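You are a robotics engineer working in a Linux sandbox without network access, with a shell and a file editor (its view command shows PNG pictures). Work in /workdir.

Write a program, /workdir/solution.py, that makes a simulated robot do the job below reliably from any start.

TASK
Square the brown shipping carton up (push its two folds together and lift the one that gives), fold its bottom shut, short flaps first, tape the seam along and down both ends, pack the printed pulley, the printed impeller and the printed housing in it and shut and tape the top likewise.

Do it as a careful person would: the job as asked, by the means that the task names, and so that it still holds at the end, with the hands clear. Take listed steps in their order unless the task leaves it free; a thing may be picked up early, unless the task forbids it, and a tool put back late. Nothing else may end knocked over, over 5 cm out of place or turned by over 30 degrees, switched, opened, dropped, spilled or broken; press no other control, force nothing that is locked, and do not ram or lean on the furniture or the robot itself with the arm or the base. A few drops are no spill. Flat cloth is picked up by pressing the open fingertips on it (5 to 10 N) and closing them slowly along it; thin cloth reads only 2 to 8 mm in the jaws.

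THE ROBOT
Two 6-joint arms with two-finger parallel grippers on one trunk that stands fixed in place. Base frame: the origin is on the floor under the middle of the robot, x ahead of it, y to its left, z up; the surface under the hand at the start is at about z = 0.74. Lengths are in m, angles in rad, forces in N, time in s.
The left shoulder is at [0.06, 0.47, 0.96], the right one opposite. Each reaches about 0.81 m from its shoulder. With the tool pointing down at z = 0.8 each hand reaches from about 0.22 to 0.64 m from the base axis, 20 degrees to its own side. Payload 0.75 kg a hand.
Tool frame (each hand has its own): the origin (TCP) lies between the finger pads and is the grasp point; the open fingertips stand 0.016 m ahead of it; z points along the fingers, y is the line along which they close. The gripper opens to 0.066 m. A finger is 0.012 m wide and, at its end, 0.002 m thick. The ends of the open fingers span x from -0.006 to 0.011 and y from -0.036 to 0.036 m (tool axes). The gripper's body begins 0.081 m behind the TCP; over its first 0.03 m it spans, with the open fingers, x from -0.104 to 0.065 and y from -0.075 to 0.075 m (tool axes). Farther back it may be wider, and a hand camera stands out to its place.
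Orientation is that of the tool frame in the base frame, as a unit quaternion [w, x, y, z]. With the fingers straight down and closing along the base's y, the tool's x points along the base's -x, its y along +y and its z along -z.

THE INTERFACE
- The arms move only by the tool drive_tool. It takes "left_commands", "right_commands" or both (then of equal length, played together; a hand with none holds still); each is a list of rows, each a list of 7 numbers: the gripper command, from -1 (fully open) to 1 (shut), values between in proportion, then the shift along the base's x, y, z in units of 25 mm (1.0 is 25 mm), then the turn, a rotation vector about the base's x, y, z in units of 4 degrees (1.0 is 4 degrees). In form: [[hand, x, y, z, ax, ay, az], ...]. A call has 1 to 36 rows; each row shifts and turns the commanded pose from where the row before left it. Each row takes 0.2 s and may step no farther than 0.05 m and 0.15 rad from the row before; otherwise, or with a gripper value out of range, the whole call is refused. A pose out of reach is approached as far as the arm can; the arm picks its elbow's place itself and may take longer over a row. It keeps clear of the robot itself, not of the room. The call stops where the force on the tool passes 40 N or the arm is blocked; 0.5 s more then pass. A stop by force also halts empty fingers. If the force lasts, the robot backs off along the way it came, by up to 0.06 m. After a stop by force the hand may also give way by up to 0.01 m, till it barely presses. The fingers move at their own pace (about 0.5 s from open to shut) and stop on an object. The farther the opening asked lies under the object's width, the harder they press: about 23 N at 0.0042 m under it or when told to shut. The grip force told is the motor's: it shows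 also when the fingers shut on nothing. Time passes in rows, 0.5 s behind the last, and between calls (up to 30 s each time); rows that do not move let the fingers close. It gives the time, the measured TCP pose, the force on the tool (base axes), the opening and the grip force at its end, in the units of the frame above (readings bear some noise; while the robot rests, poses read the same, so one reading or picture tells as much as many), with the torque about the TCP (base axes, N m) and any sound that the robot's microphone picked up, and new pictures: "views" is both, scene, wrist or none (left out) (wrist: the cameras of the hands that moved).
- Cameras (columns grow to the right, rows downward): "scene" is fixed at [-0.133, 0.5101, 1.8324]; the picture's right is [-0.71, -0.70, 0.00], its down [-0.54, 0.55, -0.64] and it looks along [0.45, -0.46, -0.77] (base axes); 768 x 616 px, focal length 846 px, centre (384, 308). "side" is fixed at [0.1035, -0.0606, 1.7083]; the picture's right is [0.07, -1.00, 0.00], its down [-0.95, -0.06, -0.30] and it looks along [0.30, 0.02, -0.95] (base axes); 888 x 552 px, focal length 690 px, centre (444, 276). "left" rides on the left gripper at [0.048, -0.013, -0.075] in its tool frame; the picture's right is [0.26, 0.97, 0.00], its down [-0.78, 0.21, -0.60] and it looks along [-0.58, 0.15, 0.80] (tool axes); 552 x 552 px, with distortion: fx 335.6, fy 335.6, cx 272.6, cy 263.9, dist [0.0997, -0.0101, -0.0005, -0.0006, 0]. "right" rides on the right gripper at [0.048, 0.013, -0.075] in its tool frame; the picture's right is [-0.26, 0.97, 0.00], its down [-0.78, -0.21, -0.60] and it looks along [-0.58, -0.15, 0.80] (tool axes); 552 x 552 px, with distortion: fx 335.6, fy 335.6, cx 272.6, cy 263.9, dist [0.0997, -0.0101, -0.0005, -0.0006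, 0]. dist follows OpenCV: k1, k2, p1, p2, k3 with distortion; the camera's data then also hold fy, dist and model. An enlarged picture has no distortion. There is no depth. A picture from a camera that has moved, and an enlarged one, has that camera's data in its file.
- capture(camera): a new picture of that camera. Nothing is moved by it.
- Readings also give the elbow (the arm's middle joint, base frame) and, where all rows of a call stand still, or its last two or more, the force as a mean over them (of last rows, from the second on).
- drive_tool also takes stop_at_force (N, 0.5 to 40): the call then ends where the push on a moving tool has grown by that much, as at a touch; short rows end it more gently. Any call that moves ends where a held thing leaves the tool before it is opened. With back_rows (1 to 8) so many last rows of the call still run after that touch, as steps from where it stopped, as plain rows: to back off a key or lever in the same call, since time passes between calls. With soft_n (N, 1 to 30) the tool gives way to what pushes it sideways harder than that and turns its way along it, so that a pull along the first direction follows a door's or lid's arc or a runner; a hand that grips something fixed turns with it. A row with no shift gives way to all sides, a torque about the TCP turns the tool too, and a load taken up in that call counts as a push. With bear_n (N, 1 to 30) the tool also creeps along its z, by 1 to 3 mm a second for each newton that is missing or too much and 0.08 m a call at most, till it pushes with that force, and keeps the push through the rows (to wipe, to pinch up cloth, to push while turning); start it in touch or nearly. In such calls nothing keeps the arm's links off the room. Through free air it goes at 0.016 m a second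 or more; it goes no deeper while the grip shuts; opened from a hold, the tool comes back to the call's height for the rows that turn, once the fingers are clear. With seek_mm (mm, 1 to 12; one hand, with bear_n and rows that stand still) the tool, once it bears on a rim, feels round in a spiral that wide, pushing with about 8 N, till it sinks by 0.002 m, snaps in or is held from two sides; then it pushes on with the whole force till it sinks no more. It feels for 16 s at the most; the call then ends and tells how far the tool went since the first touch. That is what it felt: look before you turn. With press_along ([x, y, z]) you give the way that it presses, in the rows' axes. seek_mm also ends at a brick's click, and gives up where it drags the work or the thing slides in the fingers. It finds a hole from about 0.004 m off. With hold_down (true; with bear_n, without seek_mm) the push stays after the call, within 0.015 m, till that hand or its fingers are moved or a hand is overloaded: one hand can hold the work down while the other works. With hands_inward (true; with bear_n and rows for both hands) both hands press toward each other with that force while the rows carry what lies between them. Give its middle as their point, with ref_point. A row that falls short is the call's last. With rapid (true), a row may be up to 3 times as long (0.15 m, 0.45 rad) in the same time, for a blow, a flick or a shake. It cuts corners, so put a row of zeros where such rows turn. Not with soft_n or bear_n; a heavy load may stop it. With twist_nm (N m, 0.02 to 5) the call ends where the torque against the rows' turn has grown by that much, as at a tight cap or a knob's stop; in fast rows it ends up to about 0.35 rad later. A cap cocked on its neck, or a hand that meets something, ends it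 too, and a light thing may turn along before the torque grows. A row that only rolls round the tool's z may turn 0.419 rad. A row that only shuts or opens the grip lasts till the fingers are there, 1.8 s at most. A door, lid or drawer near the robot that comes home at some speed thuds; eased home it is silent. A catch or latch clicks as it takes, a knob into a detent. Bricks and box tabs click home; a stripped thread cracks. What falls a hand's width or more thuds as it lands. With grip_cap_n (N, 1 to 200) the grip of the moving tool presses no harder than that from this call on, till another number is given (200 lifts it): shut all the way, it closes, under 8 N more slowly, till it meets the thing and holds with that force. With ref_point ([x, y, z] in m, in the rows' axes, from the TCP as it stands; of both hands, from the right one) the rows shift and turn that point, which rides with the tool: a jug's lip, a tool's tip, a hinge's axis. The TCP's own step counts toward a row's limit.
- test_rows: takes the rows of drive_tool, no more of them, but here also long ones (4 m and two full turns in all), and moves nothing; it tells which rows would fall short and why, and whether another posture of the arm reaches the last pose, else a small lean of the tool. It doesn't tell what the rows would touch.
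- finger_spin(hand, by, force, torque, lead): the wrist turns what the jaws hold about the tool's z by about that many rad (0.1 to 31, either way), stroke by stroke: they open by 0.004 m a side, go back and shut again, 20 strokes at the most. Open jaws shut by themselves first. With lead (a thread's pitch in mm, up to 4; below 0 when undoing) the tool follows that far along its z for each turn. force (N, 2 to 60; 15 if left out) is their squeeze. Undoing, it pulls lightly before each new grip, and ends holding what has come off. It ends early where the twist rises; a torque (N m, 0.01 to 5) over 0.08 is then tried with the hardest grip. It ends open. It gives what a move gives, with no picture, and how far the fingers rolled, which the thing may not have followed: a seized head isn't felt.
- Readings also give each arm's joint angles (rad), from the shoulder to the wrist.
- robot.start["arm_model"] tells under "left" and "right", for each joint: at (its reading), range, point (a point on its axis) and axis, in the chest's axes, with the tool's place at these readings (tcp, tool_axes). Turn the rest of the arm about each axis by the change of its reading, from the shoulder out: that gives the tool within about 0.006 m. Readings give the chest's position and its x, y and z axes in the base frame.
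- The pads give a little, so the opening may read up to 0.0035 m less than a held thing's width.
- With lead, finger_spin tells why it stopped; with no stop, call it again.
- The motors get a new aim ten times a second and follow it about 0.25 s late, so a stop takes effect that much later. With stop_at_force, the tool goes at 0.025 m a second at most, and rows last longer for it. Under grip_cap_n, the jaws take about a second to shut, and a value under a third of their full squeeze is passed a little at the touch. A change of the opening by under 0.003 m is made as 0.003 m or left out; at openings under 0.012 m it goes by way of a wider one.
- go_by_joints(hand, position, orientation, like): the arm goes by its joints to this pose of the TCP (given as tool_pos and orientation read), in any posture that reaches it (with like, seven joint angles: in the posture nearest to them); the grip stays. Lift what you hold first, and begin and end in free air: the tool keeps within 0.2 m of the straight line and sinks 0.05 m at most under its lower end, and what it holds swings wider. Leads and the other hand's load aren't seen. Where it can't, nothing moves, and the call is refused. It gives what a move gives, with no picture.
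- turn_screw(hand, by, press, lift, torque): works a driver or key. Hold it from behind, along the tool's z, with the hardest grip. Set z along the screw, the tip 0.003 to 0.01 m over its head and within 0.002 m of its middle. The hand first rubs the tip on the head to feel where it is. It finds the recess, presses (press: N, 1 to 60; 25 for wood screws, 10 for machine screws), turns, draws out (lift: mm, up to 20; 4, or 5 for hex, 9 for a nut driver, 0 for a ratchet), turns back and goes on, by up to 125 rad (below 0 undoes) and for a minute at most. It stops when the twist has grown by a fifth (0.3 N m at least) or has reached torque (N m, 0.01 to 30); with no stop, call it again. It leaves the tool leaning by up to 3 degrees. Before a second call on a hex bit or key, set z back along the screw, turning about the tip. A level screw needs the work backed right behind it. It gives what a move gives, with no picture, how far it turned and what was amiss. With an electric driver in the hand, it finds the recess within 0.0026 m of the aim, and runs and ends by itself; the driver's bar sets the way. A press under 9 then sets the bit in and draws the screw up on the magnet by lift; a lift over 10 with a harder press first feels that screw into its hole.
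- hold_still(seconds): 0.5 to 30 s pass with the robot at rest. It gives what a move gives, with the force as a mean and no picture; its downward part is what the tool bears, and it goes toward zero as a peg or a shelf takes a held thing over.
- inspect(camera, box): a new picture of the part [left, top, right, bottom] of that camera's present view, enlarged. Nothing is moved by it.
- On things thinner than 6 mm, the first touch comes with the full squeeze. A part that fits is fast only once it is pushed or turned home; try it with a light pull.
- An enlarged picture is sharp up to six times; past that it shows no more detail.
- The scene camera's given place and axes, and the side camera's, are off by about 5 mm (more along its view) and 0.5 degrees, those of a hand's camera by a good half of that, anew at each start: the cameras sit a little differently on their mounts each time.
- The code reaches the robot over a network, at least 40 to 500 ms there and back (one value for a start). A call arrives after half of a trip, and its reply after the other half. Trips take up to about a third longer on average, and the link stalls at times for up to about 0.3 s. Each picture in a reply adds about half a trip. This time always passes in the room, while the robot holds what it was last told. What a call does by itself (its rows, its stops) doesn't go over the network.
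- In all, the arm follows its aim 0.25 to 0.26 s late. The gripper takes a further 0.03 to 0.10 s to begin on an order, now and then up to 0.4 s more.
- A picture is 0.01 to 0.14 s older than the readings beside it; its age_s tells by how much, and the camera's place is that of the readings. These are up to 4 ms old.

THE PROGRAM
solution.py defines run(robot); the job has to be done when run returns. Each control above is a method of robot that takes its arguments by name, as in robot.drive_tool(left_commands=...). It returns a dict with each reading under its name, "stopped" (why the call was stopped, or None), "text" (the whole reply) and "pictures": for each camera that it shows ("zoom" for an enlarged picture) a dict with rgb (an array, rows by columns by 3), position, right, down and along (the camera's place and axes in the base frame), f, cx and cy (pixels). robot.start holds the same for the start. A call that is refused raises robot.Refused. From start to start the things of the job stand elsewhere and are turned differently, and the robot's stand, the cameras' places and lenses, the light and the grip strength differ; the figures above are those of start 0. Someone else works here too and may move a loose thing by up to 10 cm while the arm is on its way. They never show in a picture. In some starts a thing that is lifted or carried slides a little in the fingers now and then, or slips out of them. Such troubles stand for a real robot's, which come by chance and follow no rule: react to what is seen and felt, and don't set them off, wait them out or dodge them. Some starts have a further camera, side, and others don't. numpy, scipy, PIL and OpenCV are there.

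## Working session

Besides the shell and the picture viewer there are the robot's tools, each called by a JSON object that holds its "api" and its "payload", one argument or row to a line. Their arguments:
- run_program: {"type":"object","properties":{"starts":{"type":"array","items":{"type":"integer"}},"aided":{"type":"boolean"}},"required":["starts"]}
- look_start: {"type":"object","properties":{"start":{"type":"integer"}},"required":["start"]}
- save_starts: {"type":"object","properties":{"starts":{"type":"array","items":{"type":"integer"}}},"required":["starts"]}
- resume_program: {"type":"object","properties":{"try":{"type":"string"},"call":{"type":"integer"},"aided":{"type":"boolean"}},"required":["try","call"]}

Start 0 reads:
clock: 0.0
left_tool_pos: [0.3097, 0.1727, 1.0636]
left_orientation: [-0.007, 0.002, 1.0, 0.009]
left_ft_force: [0.5, 1.0, -0.4]
left_moment: [-0.06, 0.01, 0.01]
left_finger_gap: 0.0659
left_finger_force: 0.0
left_joint angles: [0.873, 0.113, 0.0, 1.419, 0.0, 1.632, 0.869]
left_elbow: [0.1199, 0.399, 1.2508]
right_tool_pos: [0.3915, -0.1402, 0.9726]
right_orientation: [-0.009, -0.003, 1.0, -0.008]
right_ft_force: [-0.1, -0.5, -0.1]
right_moment: [-0.01, -0.01, 0.0]
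right_finger_gap: 0.0659
right_finger_force: 0.2
right_joint angles: [0.782, 0.412, 0.0, 1.288, 0.002, 1.464, 0.777]
right_elbow: [0.184, -0.347, 1.211]
chest position: [0.0, -0.0001, 0.9601]
chest axes: [[1.0, 0.0, 0.0], [0.0, 1.0, 0.0], [0.0, 0.0, 1.0]]
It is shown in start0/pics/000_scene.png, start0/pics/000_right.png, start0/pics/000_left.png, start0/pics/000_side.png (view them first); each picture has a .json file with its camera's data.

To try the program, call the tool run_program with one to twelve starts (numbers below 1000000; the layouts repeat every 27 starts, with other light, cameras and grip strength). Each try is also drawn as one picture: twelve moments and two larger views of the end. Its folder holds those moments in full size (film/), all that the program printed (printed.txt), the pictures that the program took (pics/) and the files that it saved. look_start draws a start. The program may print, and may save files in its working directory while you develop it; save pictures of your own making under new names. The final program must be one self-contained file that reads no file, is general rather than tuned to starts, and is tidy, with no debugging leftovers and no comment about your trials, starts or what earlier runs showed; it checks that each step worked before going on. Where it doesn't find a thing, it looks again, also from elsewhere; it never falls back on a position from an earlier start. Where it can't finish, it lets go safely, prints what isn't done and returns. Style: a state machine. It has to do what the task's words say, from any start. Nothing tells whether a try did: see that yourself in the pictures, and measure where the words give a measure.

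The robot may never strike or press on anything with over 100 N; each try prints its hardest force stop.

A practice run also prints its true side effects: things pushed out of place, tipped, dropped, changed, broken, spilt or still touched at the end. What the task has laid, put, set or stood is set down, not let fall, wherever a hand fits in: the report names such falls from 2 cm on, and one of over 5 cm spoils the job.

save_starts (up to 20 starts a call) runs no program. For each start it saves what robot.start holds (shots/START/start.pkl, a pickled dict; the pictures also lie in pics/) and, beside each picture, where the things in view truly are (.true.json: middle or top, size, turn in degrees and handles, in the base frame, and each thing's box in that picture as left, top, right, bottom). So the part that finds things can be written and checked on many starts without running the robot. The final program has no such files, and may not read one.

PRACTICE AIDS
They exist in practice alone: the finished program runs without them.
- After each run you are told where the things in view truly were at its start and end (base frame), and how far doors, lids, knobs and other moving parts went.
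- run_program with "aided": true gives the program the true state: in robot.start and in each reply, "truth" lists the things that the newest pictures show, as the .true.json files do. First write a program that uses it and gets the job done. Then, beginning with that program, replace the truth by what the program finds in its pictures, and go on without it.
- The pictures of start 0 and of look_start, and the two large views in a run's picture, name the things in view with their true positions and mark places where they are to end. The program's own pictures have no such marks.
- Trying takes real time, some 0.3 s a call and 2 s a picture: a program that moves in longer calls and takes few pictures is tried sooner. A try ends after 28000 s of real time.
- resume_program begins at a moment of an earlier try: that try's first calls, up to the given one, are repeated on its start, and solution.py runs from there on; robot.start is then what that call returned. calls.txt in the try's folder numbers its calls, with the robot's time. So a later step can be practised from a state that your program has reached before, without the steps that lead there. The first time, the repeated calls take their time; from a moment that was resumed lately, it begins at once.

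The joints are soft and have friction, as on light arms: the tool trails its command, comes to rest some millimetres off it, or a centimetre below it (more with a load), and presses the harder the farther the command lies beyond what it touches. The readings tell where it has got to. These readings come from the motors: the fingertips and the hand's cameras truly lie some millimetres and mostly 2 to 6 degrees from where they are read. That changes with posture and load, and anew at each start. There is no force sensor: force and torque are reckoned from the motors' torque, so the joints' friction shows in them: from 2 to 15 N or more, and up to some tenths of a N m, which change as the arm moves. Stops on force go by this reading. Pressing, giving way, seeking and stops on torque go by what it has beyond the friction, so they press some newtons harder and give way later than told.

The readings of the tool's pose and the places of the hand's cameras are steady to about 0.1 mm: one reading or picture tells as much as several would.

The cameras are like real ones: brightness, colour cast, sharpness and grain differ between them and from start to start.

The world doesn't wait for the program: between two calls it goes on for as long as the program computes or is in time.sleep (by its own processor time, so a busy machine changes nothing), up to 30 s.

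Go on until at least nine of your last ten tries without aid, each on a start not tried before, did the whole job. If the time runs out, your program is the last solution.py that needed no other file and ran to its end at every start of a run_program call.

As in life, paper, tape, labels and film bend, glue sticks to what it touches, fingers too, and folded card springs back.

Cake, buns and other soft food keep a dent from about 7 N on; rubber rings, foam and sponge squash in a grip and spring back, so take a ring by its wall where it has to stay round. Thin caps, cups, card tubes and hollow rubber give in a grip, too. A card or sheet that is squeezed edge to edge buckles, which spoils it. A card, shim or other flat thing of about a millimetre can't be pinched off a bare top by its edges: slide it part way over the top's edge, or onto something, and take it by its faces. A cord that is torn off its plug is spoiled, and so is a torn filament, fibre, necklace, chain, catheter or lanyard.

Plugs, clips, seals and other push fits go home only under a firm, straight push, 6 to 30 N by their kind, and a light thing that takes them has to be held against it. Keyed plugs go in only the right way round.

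```bash
cd /workdir; ls -laR . | head -50; nproc; free -g; python3 -c "import numpy, scipy, cv2; print(numpy.__version__, scipy.__version__, cv2.__version__)"; python3 --version
```

```text
.:
total 16
drwxr-xr-x  4 agent agent 4096 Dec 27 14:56 .
drwxr-xr-x 22 root  root  4096 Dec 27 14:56 ..
drwxr-xr-x  2 agent agent 4096 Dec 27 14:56 pics
drwxr-xr-x  3 agent agent 4096 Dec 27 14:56 start0

./pics:
total 8
drwxr-xr-x 2 agent agent 4096 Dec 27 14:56 .
drwxr-xr-x 4 agent agent 4096 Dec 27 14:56 ..

./start0:
total 12
drwxr-xr-x 3 agent agent 4096 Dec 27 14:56 .
drwxr-xr-x 4 agent agent 4096 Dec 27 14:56 ..
drwxr-xr-x 2 agent agent 4096 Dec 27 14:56 pics

./start0/pics:
total 2268
drwxr-xr-x 2 agent agent   4096 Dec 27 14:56 .
drwxr-xr-x 3 agent agent   4096 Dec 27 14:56 ..
-rw-r--r-- 1 agent agent    274 Jan  1  1970 000_left.json
-rw-r--r-- 1 agent agent 456301 Jan  1  1970 000_left.png
-rw-r--r-- 1 agent agent    281 Jan  1  1970 000_right.json
-rw-r--r-- 1 agent agent 434055 Jan  1  1970 000_right.png
-rw-r--r-- 1 agent agent    197 Jan  1  1970 000_scene.json
-rw-r--r-- 1 agent agent 629164 Jan  1  1970 000_scene.png
-rw-r--r-- 1 agent agent    199 Jan  1  1970 000_side.json
-rw-r--r-- 1 agent agent 773230 Jan  1  1970 000_side.png
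2
               total        used        free      shared  buff/cache   available
Mem:               3           0           3           0           0           3
Swap:              0           0           0
2.3.5 1.16.1 4.12.0
Python 3.13.15
```

View /workdir/start0/pics/000_scene.png

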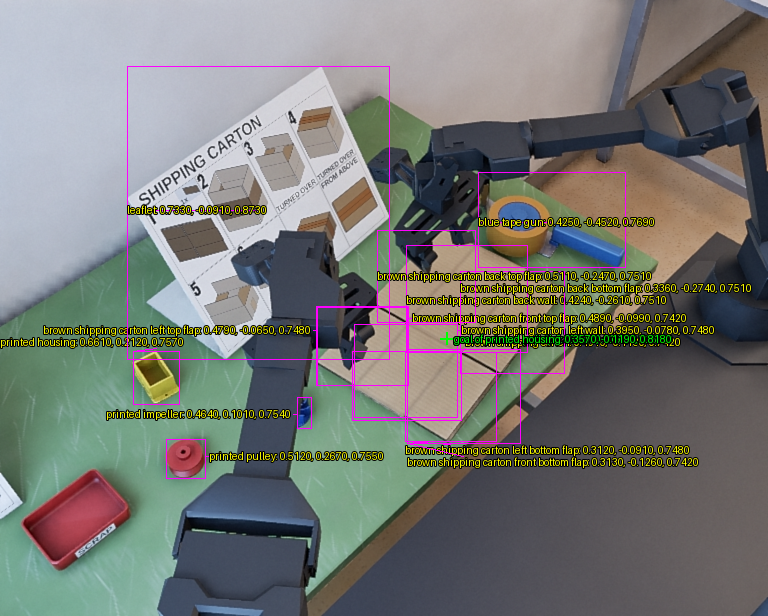

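View /workdir/start0/pics/000_side.png

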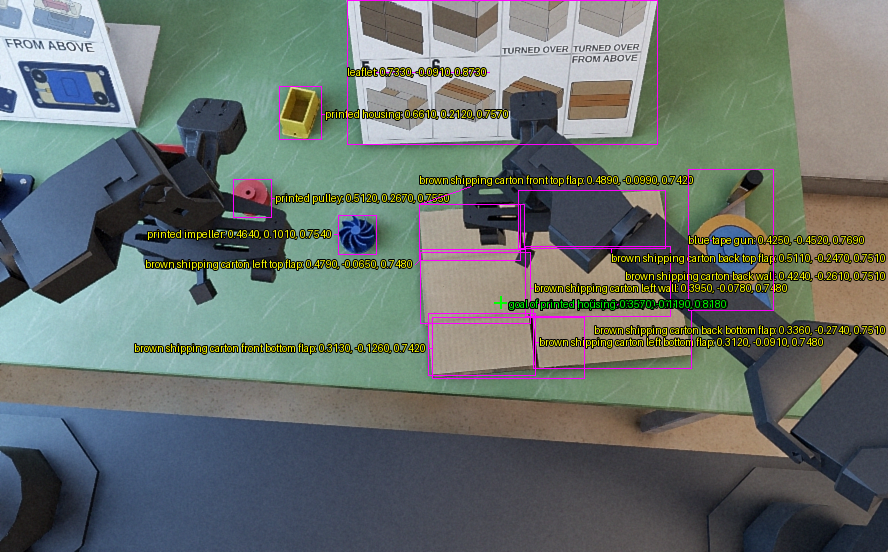

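View /workdir/start0/pics/000_left.png

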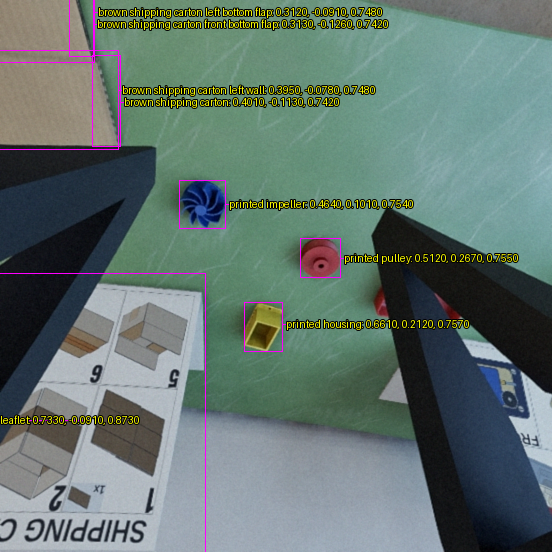

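View /workdir/start0/pics/000_right.png

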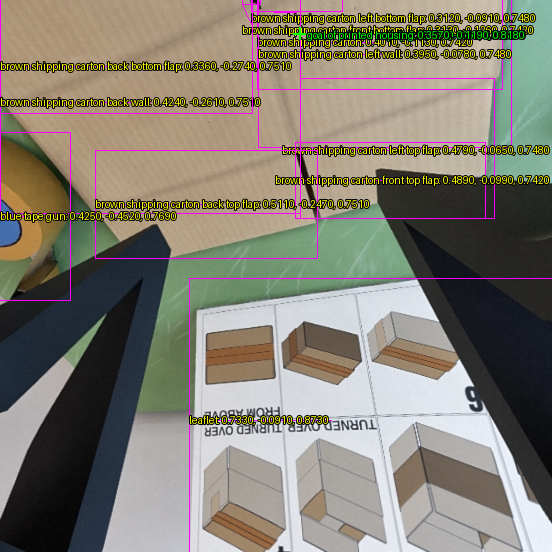

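{"api": "save_starts", "payload": {
  "starts": [0,1,2,3,4,5,6,7,8,9,10,11,12,13,14,15,16,17,18,19]
}}

```text
shots/0: start.pkl, pics/000_scene.true.json, pics/000_right.true.json, pics/000_left.true.json, pics/000_side.true.json
shots/1: start.pkl, pics/000_scene.true.json, pics/000_right.true.json, pics/000_left.true.json, pics/000_side.true.json
shots/2: start.pkl, pics/000_scene.true.json, pics/000_right.true.json, pics/000_left.true.json, pics/000_side.true.json
shots/3: start.pkl, pics/000_scene.true.json, pics/000_right.true.json, pics/000_left.true.json, pics/000_side.true.json
shots/4: start.pkl, pics/000_scene.true.json, pics/000_right.true.json, pics/000_left.true.json, pics/000_side.true.json
shots/5: start.pkl, pics/000_scene.true.json, pics/000_right.true.json, pics/000_left.true.json, pics/000_side.true.json
shots/6: start.pkl, pics/000_scene.true.json, pics/000_right.true.json, pics/000_left.true.json, pics/000_side.true.json
shots/7: start.pkl, pics/000_scene.true.json, pics/000_right.true.json, pics/000_left.true.json, pics/000_side.true.json
shots/8: start.pkl, pics/000_scene.true.json, pics/000_right.true.json, pics/000_left.true.json, pics/000_side.true.json
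shots/9: start.pkl, pics/000_scene.true.json, pics/000_right.true.json, pics/000_left.true.json, pics/000_side.true.json
shots/10: start.pkl, pics/000_scene.true.json, pics/000_right.true.json, pics/000_left.true.json, pics/000_side.true.json
shots/11: start.pkl, pics/000_scene.true.json, pics/000_right.true.json, pics/000_left.true.json, pics/000_side.true.json
shots/12: start.pkl, pics/000_scene.true.json, pics/000_right.true.json, pics/000_left.true.json, pics/000_side.true.json
shots/13: start.pkl, pics/000_scene.true.json, pics/000_right.true.json, pics/000_left.true.json, pics/000_side.true.json
shots/14: start.pkl, pics/000_scene.true.json, pics/000_right.true.json, pics/000_left.true.json, pics/000_side.true.json
shots/15: start.pkl, pics/000_scene.true.json, pics/000_right.true.json, pics/000_left.true.json, pics/000_side.true.json
shots/16: start.pkl, pics/000_scene.true.json, pics/000_right.true.json, pics/000_left.true.json, pics/000_side.true.json
shots/17: start.pkl, pics/000_scene.true.json, pics/000_right.true.json, pics/000_left.true.json, pics/000_side.true.json
shots/18: start.pkl, pics/000_scene.true.json, pics/000_right.true.json, pics/000_left.true.json, pics/000_side.true.json
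shots/19: start.pkl, pics/000_scene.true.json, pics/000_right.true.json, pics/000_left.true.json, pics/000_side.true.json
```

{"api": "save_starts", "payload": {
  "starts": [20,21,22,23,24,25,26]
}}

```text
shots/20: start.pkl, pics/000_scene.true.json, pics/000_right.true.json, pics/000_left.true.json, pics/000_side.true.json
shots/21: start.pkl, pics/000_scene.true.json, pics/000_right.true.json, pics/000_left.true.json, pics/000_side.true.json
shots/22: start.pkl, pics/000_scene.true.json, pics/000_right.true.json, pics/000_left.true.json, pics/000_side.true.json
shots/23: start.pkl, pics/000_scene.true.json, pics/000_right.true.json, pics/000_left.true.json, pics/000_side.true.json
shots/24: start.pkl, pics/000_scene.true.json, pics/000_right.true.json, pics/000_left.true.json, pics/000_side.true.json
shots/25: start.pkl, pics/000_scene.true.json, pics/000_right.true.json, pics/000_left.true.json, pics/000_side.true.json
shots/26: start.pkl, pics/000_scene.true.json, pics/000_right.true.json, pics/000_left.true.json, pics/000_side.true.json
```

```bash
cd /workdir; python3 -c "
import pickle,json
s=pickle.load(open('shots/0/start.pkl','rb'))
for k,v in s.items():
    if k=='pictures':
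        for c,p in v.items(): print(c,{a:(b.shape if hasattr(b,'shape') and b.size>10 else b) for a,b in p.items()})
    else: print(k,repr(v)[:2500])
t=json.load(open('shots/0/pics/000_scene.true.json'))
for x in (t if isinstance(t,list) else t.items()): print(x)
"
```

```text
stopped None
text 'clock: 0.0\nleft_tool_pos: [0.3097, 0.1727, 1.0636]\nleft_orientation: [-0.007, 0.002, 1.0, 0.009]\nleft_ft_force: [0.5, 1.0, -0.4]\nleft_moment: [-0.06, 0.01, 0.01]\nleft_finger_gap: 0.0659\nleft_finger_force: 0.0\nleft_joint angles: [0.873, 0.113, 0.0, 1.419, 0.0, 1.632, 0.869]\nleft_elbow: [0.1199, 0.399, 1.2508]\nright_tool_pos: [0.3915, -0.1402, 0.9726]\nright_orientation: [-0.009, -0.003, 1.0, -0.008]\nright_ft_force: [-0.1, -0.5, -0.1]\nright_moment: [-0.01, -0.01, 0.0]\nright_finger_gap: 0.0659\nright_finger_force: 0.2\nright_joint angles: [0.782, 0.412, 0.0, 1.288, 0.002, 1.464, 0.777]\nright_elbow: [0.184, -0.347, 1.211]\nchest position: [0.0, -0.0001, 0.9601]\nchest axes: [[1.0, 0.0, 0.0], [0.0, 1.0, 0.0], [0.0, 0.0, 1.0]]'
clock 0.0
left_tool_pos [0.3097, 0.1727, 1.0636]
left_orientation [-0.007, 0.002, 1.0, 0.009]
left_ft_force [0.5, 1.0, -0.4]
left_moment [-0.06, 0.01, 0.01]
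left_finger_gap 0.0659
left_finger_force 0.0
left_joint angles [0.873, 0.113, 0.0, 1.419, 0.0, 1.632, 0.869]
left_elbow [0.1199, 0.399, 1.2508]
right_tool_pos [0.3915, -0.1402, 0.9726]
right_orientation [-0.009, -0.003, 1.0, -0.008]
right_ft_force [-0.1, -0.5, -0.1]
right_moment [-0.01, -0.01, 0.0]
right_finger_gap 0.0659
right_finger_force 0.2
right_joint angles [0.782, 0.412, 0.0, 1.288, 0.002, 1.464, 0.777]
right_elbow [0.184, -0.347, 1.211]
chest position [0.0, -0.0001, 0.9601]
chest axes [[1.0, 0.0, 0.0], [0.0, 1.0, 0.0], [0.0, 0.0, 1.0]]
scene {'position': array([-0.133 ,  0.5101,  1.8324]), 'right': array([-0.712 , -0.7022,  0.    ]), 'down': array([-0.5379,  0.5454, -0.6428]), 'along': array([ 0.4513, -0.4577, -0.766 ]), 'f': 846.2, 'cx': 384.0, 'cy': 308.0, 'age_s': 0.119, 'rgb': (616, 768, 3)}
right {'position': array([ 0.3451, -0.1269,  1.0479]), 'right': array([ 0.2506,  0.9679, -0.0184]), 'down': array([ 0.7874, -0.1927,  0.5855]), 'along': array([ 0.5632, -0.1612, -0.8104]), 'f': 335.6, 'cx': 272.6, 'cy': 263.9, 'fy': 335.6, 'dist': array([ 0.0997, -0.0101, -0.0005, -0.0006,  0.    ]), 'model': 'radial', 'age_s': 0.129, 'rgb': (552, 552, 3)}
left {'position': array([0.2626, 0.159 , 1.1395]), 'right': array([-0.2537,  0.967 ,  0.0209]), 'down': array([0.7842, 0.193 , 0.5897]), 'along': array([ 0.5663,  0.166 , -0.8073]), 'f': 335.6, 'cx': 272.6, 'cy': 263.9, 'fy': 335.6, 'dist': array([ 0.0997, -0.0101, -0.0005, -0.0006,  0.    ]), 'model': 'radial', 'age_s': 0.102, 'rgb': (552, 552, 3)}
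side {'position': array([ 0.1035, -0.0606,  1.7083]), 'right': array([ 0.0665, -0.9978,  0.    ]), 'down': array([-0.9503, -0.0634, -0.3048]), 'along': array([ 0.3041,  0.0203, -0.9524]), 'f': 689.7, 'cx': 444.0, 'cy': 276.0, 'age_s': 0.108, 'rgb': (552, 888, 3)}
arm_model {'left': {'at': [0.87266, 0.11292, 0.0, 1.41808, -0.00052, 1.63276, 0.869], 'range': [[-3.05433, 3.05433], [-1.81514, 1.22173], [0.0, 0.0], [0.03491, 3.10669], [-3.05433, 3.05433], [-1.8326, 2.19911], [-3.05433, 3.05433]], 'point': [[0.06, 0.47, -0.048], [0.06, 0.47, 0.0], [0.06, 0.47, 0.0], [0.1198, 0.3988, 0.2914], [0.2482, 0.2457, 0.2993], [0.3125, 0.1691, 0.3033], [0.311, 0.171, 0.1985]], 'axis': [[0.0, 0.0, -1.0], [0.766, 0.6428, 0.0], [0.0, 0.0, 0.0], [0.766, 0.6428, 0.0], [-0.6423, 0.7654, -0.0396], [0.766, 0.6428, 0.0005], [0.0139, -0.0174, 0.9998]], 'slides': [False, False, False, False, False, False, False], 'tcp': [0.3098, 0.1726, 0.1036], 'tool_axes': [[-0.9999, 0.0028, 0.0132], [0.003, 0.9998, 0.0174], [-0.0132, 0.0174, -0.9998]]}, 'right': {'at': [0.78208, 0.4126, 0.0, 1.28788, 0.00244, 1.46485, 0.77597], 'range': [[-3.05433, 3.05433], [-1.81514, 1.22173], [0.0, 0.0], [0.03491, 3.10669], [-3.05433, 3.05433], [-1.8326, 2.19911], [-3.05433, 3.05433]], 'point': [[0.06, -0.47, -0.048], [0.06, -0.47, 0.0], [0.06, -0.47, 0.0], [0.1841, -0.3468, 0.2509], [0.3248, -0.207, 0.2251], [0.3951, -0.1371, 0.2122], [0.3932, -0.1387, 0.1074]], 'axis': [[0.0, 0.0, 1.0], [-0.7047, 0.7095, 0.0], [0.0, 0.0, 0.0], [-0.7047, 0.7095, 0.0], [0.7035, 0.6988, -0.1293], [-0.7045, 0.7097, 0.0024], [-0.0185, -0.015, -0.9997]], 'slides': [False, False, False, False, False, False, False], 'tcp': [0.3915, -0.1401, 0.0125], 'tool_axes': [[-0.9998, -0.0049, 0.0178], [-0.0051, 0.9999, -0.0149], [-0.0177, -0.015, -0.9997]]}}
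('time_s', 0.0)
('things', [{'name': 'brown shipping carton', 'centre': [0.401, -0.113, 0.742], 'size': [0.22, 0.101, 0.004], 'yaw': -81.0, 'tilt': 0, 'foot_top_z': [0.74, 0.743], 'box': [352, 351, 461, 420]}, {'name': 'printed pulley', 'centre': [0.512, 0.267, 0.755], 'size': [0.052, 0.052, 0.03], 'yaw': -21.0, 'tilt': 0, 'foot_top_z': [0.74, 0.77], 'box': [166, 439, 205, 478]}, {'name': 'brown shipping carton inside', 'top': [0.357, -0.119, 0.818], 'size': [0.208, 0.138], 'yaw': -81.0}, {'name': 'printed impeller', 'centre': [0.464, 0.101, 0.754], 'size': [0.054, 0.054, 0.028], 'yaw': -113.0, 'tilt': 0, 'foot_top_z': [0.74, 0.768], 'box': [297, 397, 311, 428]}, {'name': 'printed housing', 'centre': [0.661, 0.212, 0.757], 'size': [0.076, 0.044, 0.034], 'yaw': -10.0, 'tilt': 0, 'foot_top_z': [0.74, 0.774], 'box': [133, 351, 179, 404]}, {'name': 'brown shipping carton left wall', 'centre': [0.395, -0.078, 0.748], 'moves': 'turns', 'axis': [-0.99, -0.15, 0.0], 'pivot': [0.407, -0.152, 0.749], 'now': 2.0, 'shut_open': [90.0, 0.0], 'box': [354, 324, 457, 417]}, {'name': 'brown shipping carton left bottom flap', 'centre': [0.312, -0.091, 0.748], 'handles': [[0.286, -0.119, 0.749]], 'moves': 'turns', 'axis': [0.15, -0.99, 0.03], 'pivot': [0.349, -0.085, 0.748], 'now': 0.0, 'shut_open': [90.0, 0.0], 'box': [405, 352, 496, 441]}, {'name': 'brown shipping carton front bottom flap', 'centre': [0.313, -0.126, 0.742], 'handles': [[0.278, -0.095, 0.742]], 'moves': 'turns', 'axis': [-0.15, 0.99, 0.0], 'pivot': [0.351, -0.12, 0.742], 'now': 0.0, 'shut_open': [90.0, 0.0], 'box': [407, 349, 520, 443]}, {'name': 'brown shipping carton left top flap', 'centre': [0.479, -0.065, 0.748], 'handles': [[0.509, -0.06, 0.748]], 'moves': 'turns', 'axis': [-0.15, 0.99, -0.03], 'pivot': [0.442, -0.071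, 0.748], 'now': 0.0, 'shut_open': [90.0, 0.0], 'box': [317, 307, 407, 385]}, {'name': 'brown shipping carton front top flap', 'centre': [0.489, -0.099, 0.742], 'handles': [[0.518, -0.095, 0.742]], 'moves': 'turns', 'axis': [0.15, -0.99, 0.0], 'pivot': [0.451, -0.105, 0.742], 'now': 0.0, 'shut_open': [90.0, 0.0], 'box': [316, 306, 408, 385]}, {'name': 'brown shipping carton back wall', 'centre': [0.424, -0.261, 0.751], 'moves': 'turns', 'axis': [-0.99, -0.15, 0.0], 'pivot': [0.44, -0.369, 0.749], 'now': 178.0, 'shut_open': [90.0, 0.0], 'box': [406, 245, 527, 352]}, {'name': 'brown shipping carton back bottom flap', 'centre': [0.336, -0.274, 0.751], 'handles': [[0.312, -0.314, 0.751]], 'moves': 'turns', 'axis': [0.15, -0.99, 0.0], 'pivot': [0.373, -0.268, 0.751], 'now': 0.0, 'shut_open': [90.0, 0.0], 'box': [460, 271, 564, 373]}, {'name': 'brown shipping carton back top flap', 'centre': [0.511, -0.247, 0.751], 'handles': [[0.541, -0.243, 0.751]], 'moves': 'turns', 'axis': [-0.15, 0.99, 0.0], 'pivot': [0.474, -0.253, 0.751], 'now': 0.0, 'shut_open': [90.0, 0.0], 'box': [377, 230, 475, 322]}, {'name': 'leaflet', 'centre': [0.733, -0.091, 0.873], 'size': [0.42, 0.193, 0.265], 'yaw': -84.0, 'tilt': 0, 'foot_top_z': [0.74, 1.005], 'box': [127, 66, 389, 359]}, {'name': 'blue tape gun', 'centre': [0.425, -0.452, 0.769], 'size': [0.307, 0.125, 0.058], 'yaw': 11.0, 'tilt': 0, 'foot_top_z': [0.74, 0.798], 'handles': [[0.337, -0.488, 0.769]], 'box': [478, 172, 625, 267]}])
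```

```bash
cd /workdir; cat > summ.py <<'E'
import json,pickle,glob
for s in range(27):
    th={}
    for c in ['scene','side','left','right']:
        try: t=json.load(open(f'shots/{s}/pics/000_{c}.true.json'))
        except: continue
        for x in t['things']: th.setdefault(x['name'],x)
    st=pickle.load(open(f'shots/{s}/start.pkl','rb'))
    def f(n):
        x=th.get(n)
        if not x: return '--'
        return f"{x['centre'][0]:.2f},{x['centre'][1]:.2f},{x.get('yaw'):.0f}"
    c=th['brown shipping carton']
    print(s,'C',f('brown shipping carton'),c['size'],c['foot_top_z'][0],th['brown shipping carton inside']['size'],'G',f('blue tape gun'),'P',f('printed pulley'),'I',f('printed impeller'),'H',f('printed housing'),'L',f('leaflet'),list(st['pictures']).__len__(), [n for n in th if not any(k in n for k in ['carton','gun','printed','leaflet'])])
E
python3 summ.py
```

```text
0 C 0.40,-0.11,-81 [0.22, 0.101, 0.004] 0.74 [0.208, 0.138] G 0.42,-0.45,11 P 0.51,0.27,-21 I 0.46,0.10,-113 H 0.66,0.21,-10 L 0.73,-0.09,-84 4 []
1 C 0.42,-0.04,-90 [0.22, 0.101, 0.004] 0.74 [0.208, 0.138] G -- P 0.41,0.14,-135 I 0.44,0.26,36 H 0.33,0.20,-102 L -- 4 []
2 C 0.37,-0.08,-113 [0.22, 0.101, 0.004] 0.74 [0.208, 0.138] G -- P 0.50,0.22,21 I 0.38,0.14,-66 H 0.48,0.12,53 L 0.71,-0.09,-90 4 ['red scrap tray']
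3 C 0.39,-0.10,-77 [0.22, 0.101, 0.004] 0.74 [0.208, 0.138] G -- P 0.50,0.07,65 I 0.56,0.17,-107 H 0.36,0.10,-172 L 0.69,-0.12,-87 4 ['red scrap tray']
4 C 0.38,-0.11,-118 [0.22, 0.101, 0.004] 0.74 [0.208, 0.138] G -- P 0.31,0.22,-98 I 0.63,0.12,-161 H 0.31,0.15,-171 L -- 4 []
5 C 0.33,-0.10,-92 [0.22, 0.101, 0.004] 0.74 [0.208, 0.138] G 0.42,-0.47,23 P 0.59,0.17,69 I 0.38,0.11,49 H 0.50,0.11,-180 L 0.73,-0.14,-88 4 ['red scrap tray']
6 C 0.34,-0.20,-88 [0.22, 0.101, 0.004] 0.74 [0.208, 0.138] G -- P 0.32,0.02,-24 I 0.50,0.06,159 H 0.61,-0.13,-112 L -- 4 []
7 C 0.38,-0.18,-110 [0.22, 0.101, 0.004] 0.74 [0.208, 0.138] G 0.44,-0.51,19 P 0.32,0.05,-162 I 0.42,0.14,61 H 0.42,0.04,117 L 0.68,-0.14,-77 4 ['red scrap tray']
8 C 0.37,-0.19,-77 [0.22, 0.101, 0.004] 0.74 [0.208, 0.138] G 0.54,-0.58,-3 P 0.35,0.06,49 I 0.44,0.00,-7 H 0.49,0.11,-153 L 0.73,-0.19,-82 4 ['red scrap tray']
9 C 0.35,-0.10,-66 [0.22, 0.101, 0.004] 0.74 [0.208, 0.138] G 0.41,-0.47,25 P 0.34,0.16,134 I 0.44,0.13,-96 H 0.55,0.18,20 L 0.72,-0.13,-87 4 ['red scrap tray']
10 C 0.38,-0.08,-96 [0.22, 0.101, 0.004] 0.74 [0.208, 0.138] G -- P 0.31,0.11,-43 I 0.44,0.11,-164 H 0.55,0.18,124 L -- 4 []
11 C 0.39,-0.10,-48 [0.22, 0.101, 0.004] 0.74 [0.208, 0.138] G -- P 0.46,0.10,55 I 0.31,0.12,-144 H 0.29,0.23,65 L -- 4 ['red scrap tray']
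12 C 0.40,-0.17,-85 [0.22, 0.101, 0.004] 0.74 [0.208, 0.138] G -- P 0.44,0.03,-165 I 0.44,0.19,86 H 0.59,0.06,142 L -- 4 []
13 C 0.39,-0.14,-79 [0.22, 0.101, 0.004] 0.74 [0.208, 0.138] G -- P 0.50,0.10,-47 I 0.49,0.22,96 H 0.35,0.11,162 L -- 4 []
14 C 0.48,-0.05,-77 [0.22, 0.101, 0.004] 0.74 [0.208, 0.138] G -- P 0.40,0.20,-81 I 0.33,0.08,-96 H 0.55,0.27,-172 L -- 4 ['red scrap tray']
15 C 0.37,-0.10,-90 [0.22, 0.101, 0.004] 0.74 [0.208, 0.138] G -- P 0.28,0.12,-2 I 0.58,0.12,124 H 0.43,0.26,-140 L -- 4 []
16 C 0.45,-0.12,-88 [0.22, 0.101, 0.004] 0.74 [0.208, 0.138] G 0.44,-0.50,9 P 0.39,0.04,150 I 0.52,0.15,-56 H 0.36,0.19,173 L 0.75,-0.15,-95 4 []
17 C 0.50,-0.12,-100 [0.22, 0.101, 0.004] 0.74 [0.208, 0.138] G -- P 0.46,0.13,14 I 0.48,0.29,-114 H 0.59,0.14,-130 L -- 4 []
18 C 0.36,-0.17,-64 [0.22, 0.101, 0.004] 0.74 [0.208, 0.138] G 0.41,-0.50,15 P 0.40,0.03,175 I 0.29,0.11,67 H 0.53,-0.02,-76 L 0.71,-0.20,-93 4 []
19 C 0.44,-0.06,-84 [0.22, 0.101, 0.004] 0.74 [0.208, 0.138] G 0.42,-0.38,4 P 0.31,0.22,-48 I 0.62,0.19,60 H 0.39,0.13,-154 L 0.74,-0.19,-92 4 ['red scrap tray']
20 C 0.41,-0.17,-103 [0.22, 0.101, 0.004] 0.74 [0.208, 0.138] G 0.46,-0.54,8 P 0.44,0.02,73 I 0.34,0.14,-154 H 0.47,0.14,75 L 0.68,-0.20,-90 4 ['red scrap tray']
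21 C 0.42,0.03,-102 [0.22, 0.101, 0.004] 0.74 [0.208, 0.138] G -- P 0.32,0.31,172 I 0.44,0.22,177 H 0.41,0.31,13 L -- 4 ['red scrap tray']
22 C 0.29,-0.22,-85 [0.22, 0.101, 0.004] 0.74 [0.208, 0.138] G 0.47,-0.56,-4 P 0.47,-0.03,100 I 0.29,0.08,166 H 0.52,-0.12,168 L -- 4 []
23 C 0.46,-0.16,-72 [0.22, 0.101, 0.004] 0.74 [0.208, 0.138] G 0.44,-0.53,11 P 0.40,0.02,-102 I 0.37,0.13,78 H 0.49,0.06,175 L 0.71,-0.12,-79 4 []
24 C 0.42,-0.14,-69 [0.22, 0.101, 0.004] 0.74 [0.208, 0.138] G -- P 0.63,-0.07,80 I 0.48,0.18,-154 H 0.35,0.07,36 L -- 4 []
25 C 0.37,-0.18,-91 [0.22, 0.101, 0.004] 0.74 [0.208, 0.138] G 0.46,-0.56,7 P 0.49,0.01,18 I 0.33,0.02,16 H 0.33,0.17,35 L 0.71,-0.14,-103 4 ['red scrap tray']
26 C 0.42,-0.16,-90 [0.22, 0.101, 0.004] 0.74 [0.208, 0.138] G -- P 0.51,0.10,5 I 0.33,0.01,-113 H 0.42,0.16,8 L -- 4 []
```

```bash
cd /workdir; python3 -c "
from PIL import Image
W=Image.new('RGB',(4*444,3*276))
for i,s in enumerate([1,2,3,4,5,6,7,8,9,10,11,12]):
    im=Image.open(f'shots/{s}/pics/000_side.png').resize((444,276))
    W.paste(im,((i%4)*444,(i//4)*276))
W.save('/tmp/m.png')
"
```

```text
(no output)
```

View /tmp/m.png

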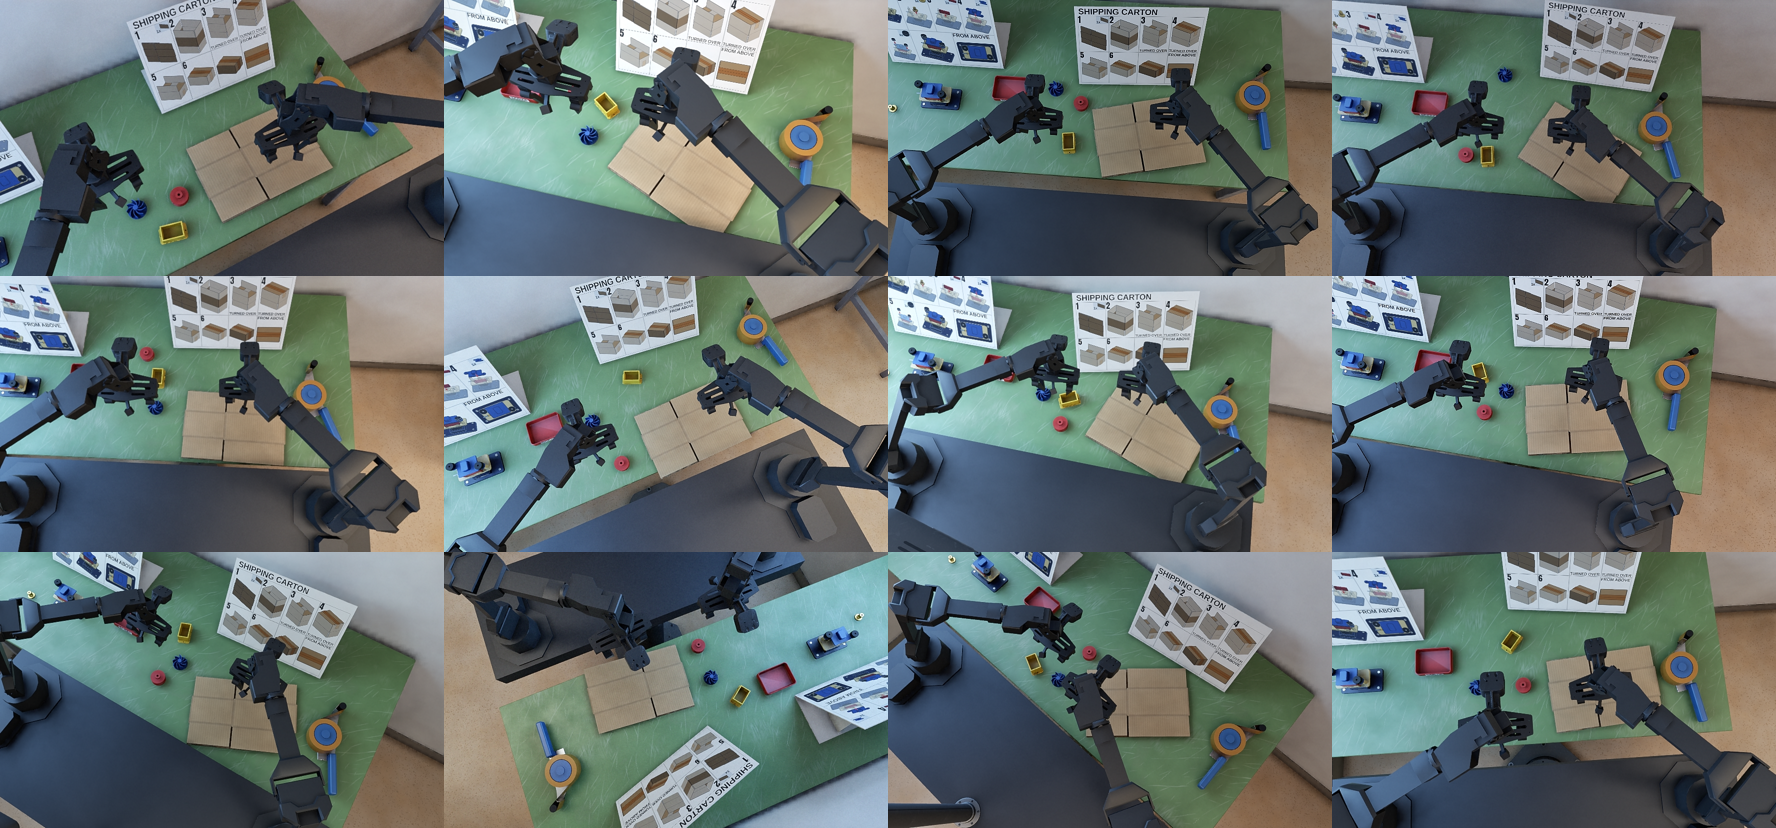

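```bash
cd /workdir; cat > solution.py <<'E'
import numpy as np
from PIL import Image
def run(robot):
    print([k for k in dir(robot) if not k.startswith('_')])
    r=robot.drive_tool(left_commands=[[-1,-0.2,1,0.3,0,0,0]]*10,right_commands=[[-1,-0.7,-0.3,0.6,0,0,0]]*10,views='both')
    print(r['text'])
    r=robot.inspect(camera='scene',box=[120,60,400,360]); print(r['text'],r['pictures'].keys())
    r=robot.inspect(camera='scene',box=[470,160,640,280])
    r=robot.inspect(camera='side',box=[660,160,820,390])
    r=robot.inspect(camera='side',box=[400,170,710,400])
    r=robot.drive_tool(right_commands=[[-1,0.6,-0.9,-0.5,0,0,0]]*10,views='both')
    print(r['text'])
    r=robot.inspect(camera='side',box=[400,170,710,400])
    for x in r.get('truth',[]): print(x)
E
```

```text
(no output)
```

{"api": "run_program", "payload": {
  "starts": [0],
  "aided": true
}}

```text
start 0: the program ran to its end; ended at 7 s after 7 calls; force stops 0; side effects: none; picture: runs/003_start0/film.png
truly, at the start (base frame, m): brown shipping carton middle [0.401, -0.113, 0.742], turned -81.0 degrees; printed pulley middle [0.512, 0.267, 0.755], turned -21.0 degrees; brown shipping carton inside top [0.357, -0.119, 0.818], turned -81.0 degrees; printed impeller middle [0.464, 0.101, 0.754], turned -113.0 degrees; printed housing middle [0.661, 0.212, 0.757], turned -10.0 degrees; brown shipping carton left wall middle [0.395, -0.078, 0.748], turned to 2.0 degrees (shut 90.0, open 0.0); brown shipping carton left bottom flap middle [0.312, -0.091, 0.748], turned to 0.0 degrees (shut 90.0, open 0.0); brown shipping carton front bottom flap middle [0.313, -0.126, 0.742], turned to 0.0 degrees (shut 90.0, open 0.0); brown shipping carton left top flap middle [0.479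, -0.065, 0.748], turned to 0.0 degrees (shut 90.0, open 0.0); brown shipping carton front top flap middle [0.489, -0.099, 0.742], turned to 0.0 degrees (shut 90.0, open 0.0); brown shipping carton back wall middle [0.424, -0.261, 0.751], turned to 178.0 degrees (shut 90.0, open 0.0); brown shipping carton back bottom flap middle [0.336, -0.274, 0.751], turned to 0.0 degrees (shut 90.0, open 0.0); brown shipping carton back top flap middle [0.511, -0.247, 0.751], turned to 0.0 degrees (shut 90.0, open 0.0); leaflet middle [0.733, -0.091, 0.873], turned -84.0 degrees; blue tape gun middle [0.425, -0.452, 0.769], turned 11.0 degrees
truly, at the end (base frame, m): brown shipping carton middle [0.401, -0.113, 0.742], turned -81.0 degrees; printed pulley middle [0.512, 0.267, 0.755], turned -21.0 degrees; brown shipping carton inside top [0.357, -0.119, 0.818], turned -81.0 degrees; printed impeller middle [0.464, 0.101, 0.754], turned -113.0 degrees; printed housing middle [0.661, 0.212, 0.757], turned -10.0 degrees; blue tape gun middle [0.425, -0.452, 0.769], turned 11.0 degrees; brown shipping carton right bottom flap middle [0.345, -0.308, 0.744], turned to -0.0 degrees (shut 90.0, open 0.0); brown shipping carton right wall middle [0.429, -0.296, 0.744], turned to 2.0 degrees (shut 90.0, open 0.0); brown shipping carton back bottom flap middle [0.336, -0.274, 0.751], turned to 0.0 degrees (shut 90.0, open 0.0); brown shipping carton back wall middle [0.424, -0.261, 0.751], turned to 178.0 degrees (shut 90.0, open 0.0); brown shipping carton back top flap middle [0.511, -0.247, 0.751], turned to 0.0 degrees (shut 90.0, open 0.0); brown shipping carton front bottom flap middle [0.313, -0.126, 0.742], turned to 0.0 degrees (shut 90.0, open 0.0); brown shipping carton left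 bottom flap middle [0.312, -0.091, 0.748], turned to 0.0 degrees (shut 90.0, open 0.0); brown shipping carton left wall middle [0.395, -0.078, 0.748], turned to 2.0 degrees (shut 90.0, open 0.0); brown shipping carton front top flap middle [0.489, -0.099, 0.742], turned to 0.0 degrees (shut 90.0, open 0.0)
truly, parts that move: brown shipping carton left wall turns from 90 (shut) to 0 (open) degrees: 2 at the start, 2 to 2 on the way, 2 at the end; brown shipping carton left bottom flap turns from 90 (shut) to 0 (open) degrees: 0 at the start, 0 to 0 on the way, 0 at the end; brown shipping carton front bottom flap turns from 90 (shut) to 0 (open) degrees: 0 at the start, 0 to 0 on the way, 0 at the end; brown shipping carton left top flap turns from 90 (shut) to 0 (open) degrees: 0 at the start, 0 to 0 on the way, 0 at the end; brown shipping carton front top flap turns from 90 (shut) to 0 (open) degrees: 0 at the start, 0 to 0 on the way, 0 at the end; brown shipping carton back wall turns from 90 (shut) to 0 (open) degrees: 178 at the start, 178 to 178 on the way, 178 at the end; brown shipping carton back bottom flap turns from 90 (shut) to 0 (open) degrees: 0 at the start, 0 to 0 on the way, 0 at the end; brown shipping carton back top flap turns from 90 (shut) to 0 (open) degrees: 0 at the start, 0 to 0 on the way, 0 at the end

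{'name': 'printed impeller', 'centre': [0.464, 0.101, 0.754], 'size': [0.054, 0.054, 0.028], 'yaw': -113.0, 'tilt': 0, 'foot_top_z': [0.74, 0.768]}
{'name': 'printed housing', 'centre': [0.661, 0.212, 0.757], 'size': [0.076, 0.044, 0.034], 'yaw': -10.0, 'tilt': 0, 'foot_top_z': [0.74, 0.774]}
{'name': 'blue tape gun', 'centre': [0.425, -0.452, 0.769], 'size': [0.307, 0.125, 0.058], 'yaw': 11.0, 'tilt': 0, 'foot_top_z': [0.74, 0.798], 'handles': [[0.337, -0.488, 0.769]]}
{'name': 'brown shipping carton right bottom flap', 'centre': [0.345, -0.308, 0.744], 'handles': [[0.312, -0.289, 0.744]], 'moves': 'turns', 'axis': [-0.15, 0.99, -0.03], 'pivot': [0.383, -0.303, 0.744], 'now': -0.0, 'shut_open': [90.0, 0.0]}
{'name': 'brown shipping carton right wall', 'centre': [0.429, -0.296, 0.744], 'moves': 'turns', 'axis': [-0.99, -0.15, 0.0], 'pivot': [0.417, -0.221, 0.743], 'now': 2.0, 'shut_open': [90.0, 0.0]}
{'name': 'brown shipping carton back bottom flap', 'centre': [0.336, -0.274, 0.751], 'handles': [[0.312, -0.314, 0.751]], 'moves': 'turns', 'axis': [0.15, -0.99, 0.0], 'pivot': [0.373, -0.268, 0.751], 'now': 0.0, 'shut_open': [90.0, 0.0]}
{'name': 'brown shipping carton back wall', 'centre': [0.424, -0.261, 0.751], 'moves': 'turns', 'axis': [-0.99, -0.15, 0.0], 'pivot': [0.44, -0.369, 0.749], 'now': 178.0, 'shut_open': [90.0, 0.0]}
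{'name': 'brown shipping carton back top flap', 'centre': [0.511, -0.247, 0.751], 'handles': [[0.541, -0.243, 0.751]], 'moves': 'turns', 'axis': [-0.15, 0.99, 0.0], 'pivot': [0.474, -0.253, 0.751], 'now': 0.0, 'shut_open': [90.0, 0.0]}
{'name': 'brown shipping carton front bottom flap', 'centre': [0.313, -0.126, 0.742], 'handles': [[0.278, -0.095, 0.742]], 'moves': 'turns', 'axis': [-0.15, 0.99, 0.0], 'pivot': [0.351, -0.12, 0.742], 'now': 0.0, 'shut_open': [90.0, 0.0]}
{'name': 'brown shipping carton left bottom flap', 'centre': [0.312, -0.091, 0.748], 'handles': [[0.286, -0.119, 0.749]], 'moves': 'turns', 'axis': [0.15, -0.99, 0.03], 'pivot': [0.349, -0.085, 0.748], 'now': 0.0, 'shut_open': [90.0, 0.0]}
{'name': 'brown shipping carton left wall', 'centre': [0.395, -0.078, 0.748], 'moves': 'turns', 'axis': [-0.99, -0.15, 0.0], 'pivot': [0.407, -0.152, 0.749], 'now': 2.0, 'shut_open': [90.0, 0.0]}
{'name': 'brown shipping carton front top flap', 'centre': [0.489, -0.099, 0.742], 'handles': [[0.518, -0.095, 0.742]], 'moves': 'turns', 'axis': [0.15, -0.99, 0.0], 'pivot': [0.451, -0.105, 0.742], 'now': 0.0, 'shut_open': [90.0, 0.0]}
```

```bash
cd /workdir; ls -R runs/003_start0 | head -60; head -c 1500 runs/003_start0/printed.txt; cat runs/003_start0/calls.txt | cut -c1-200
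```

```text
runs/003_start0:
calls.txt
film
film.png
pics
printed.txt
solution.py

runs/003_start0/film:
00_0s.png
01_0s.png
02_3s.png
03_3s.png
04_3s.png
05_3s.png
06_7s.png
07_7s.png
08_7s.png
09_7s.png
10_7s.png
11_7s.png

runs/003_start0/pics:
000_left.json
000_left.png
000_right.json
000_right.png
000_scene.json
000_scene.png
000_side.json
000_side.png
001_left.json
001_left.png
001_right.json
001_right.png
001_scene.json
001_scene.png
002_zoom.json
002_zoom.png
003_zoom.json
003_zoom.png
004_zoom.json
004_zoom.png
005_zoom.json
005_zoom.png
006_right.json
006_right.png
006_scene.json
006_scene.png
007_zoom.json
007_zoom.png
['Refused', 'start']
clock: 2.7
left_tool_pos: [0.2621, 0.4204, 1.1426]
left_orientation: [-0.011, 0.001, 1.0, 0.005]
left_ft_force: [2.0, -0.8, -1.8]
left_moment: [-0.07, -0.07, 0.11]
left_finger_gap: 0.0659
left_finger_force: 0.0
left_joint angles: [0.244, -0.443, 0.0, 1.724, -0.003, 1.883, 0.241]
left_elbow: [-0.0129, 0.4879, 1.2569]
right_tool_pos: [0.2201, -0.214, 1.1241]
right_orientation: [-0.007, -0.003, 1.0, -0.01]
right_ft_force: [2.1, 1.7, -1.0]
right_moment: [0.07, -0.1, 0.09]
right_finger_gap: 0.0659
right_finger_force: 0.0
right_joint angles: [1.012, -0.155, 0.0, 1.531, 0.002, 1.791, 1.005]
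right_elbow: [0.0671, -0.4591, 1.2659]
left joints allow a turn about the tool's z of: [3.142, -2.793]
right joints allow a turn about the tool's z of: [1.92, -4.014]
chest position: [0.0, -0.0001, 0.9601]
chest axes: [[1.0, 0.0, 0.0], [0.0, 1.0, 0.0], [0.0, 0.0, 1.0]]
2.05 times; it has an f, cx and cy of its own dict_keys(['zoom'])
clock: 6.8
left_tool_pos: [0.2619, 0.4206, 1.143]
left_orientation: [-0.01, 0.001, 1.0, 0.005]
left_ft_force: [1.1, -2.6, -1.8]
left_moment: [-0.06, -0.07, 0.12]
left_finger_gap: 0.0659
left_finger_force: 0.1
left_joint angles: [0.244, -0.445, 0.0, 1.724, -0.003, 1.885, 0.241]
left_elbow: [-0.0129, 0.4881, 1.2559]
right_tool_pos: [0.3668, -0.4367, 1.006]
right_orientation: [-0.005, -0.001, 1.0, 0.002]
right_ft_force: [-1.6, -0.2, 1.6]
right_moment: [0.03, 0.13, -0.09]
right_finger_gap: 0.0659
right_finger_force: 0.1
right_joint angles: [0.106, -01 2.7 s drive_tool
2 3.2 s inspect
3 3.5 s inspect
4 3.8 s inspect
5 4.0 s inspect
6 6.8 s drive_tool
7 7.2 s inspect
```

```bash
cd /workdir; cat > mont.py <<'E'
import sys
from PIL import Image
# usage: mont.py out cols width files...
out,cols,w=sys.argv[1],int(sys.argv[2]),int(sys.argv[3]); fs=sys.argv[4:]
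ims=[Image.open(f).convert('RGB') for f in fs]
ims=[i.resize((w,int(i.height*w/i.width)),Image.LANCZOS) for i in ims]
rows=[ims[i:i+cols] for i in range(0,len(ims),cols)]
H=sum(max(i.height for i in r) for r in rows)
W=Image.new('RGB',(cols*w,H)); y=0
for r in rows:
    for k,i in enumerate(r): W.paste(i,(k*w,y))
    y+=max(i.height for i in r)
W.save(out)
E
P=runs/003_start0/pics; python3 mont.py /tmp/m.png 3 600 $P/002_zoom.png $P/003_zoom.png $P/006_right.png $P/005_zoom.png $P/007_zoom.png $P/006_scene.png
```

```text
(no output)
```

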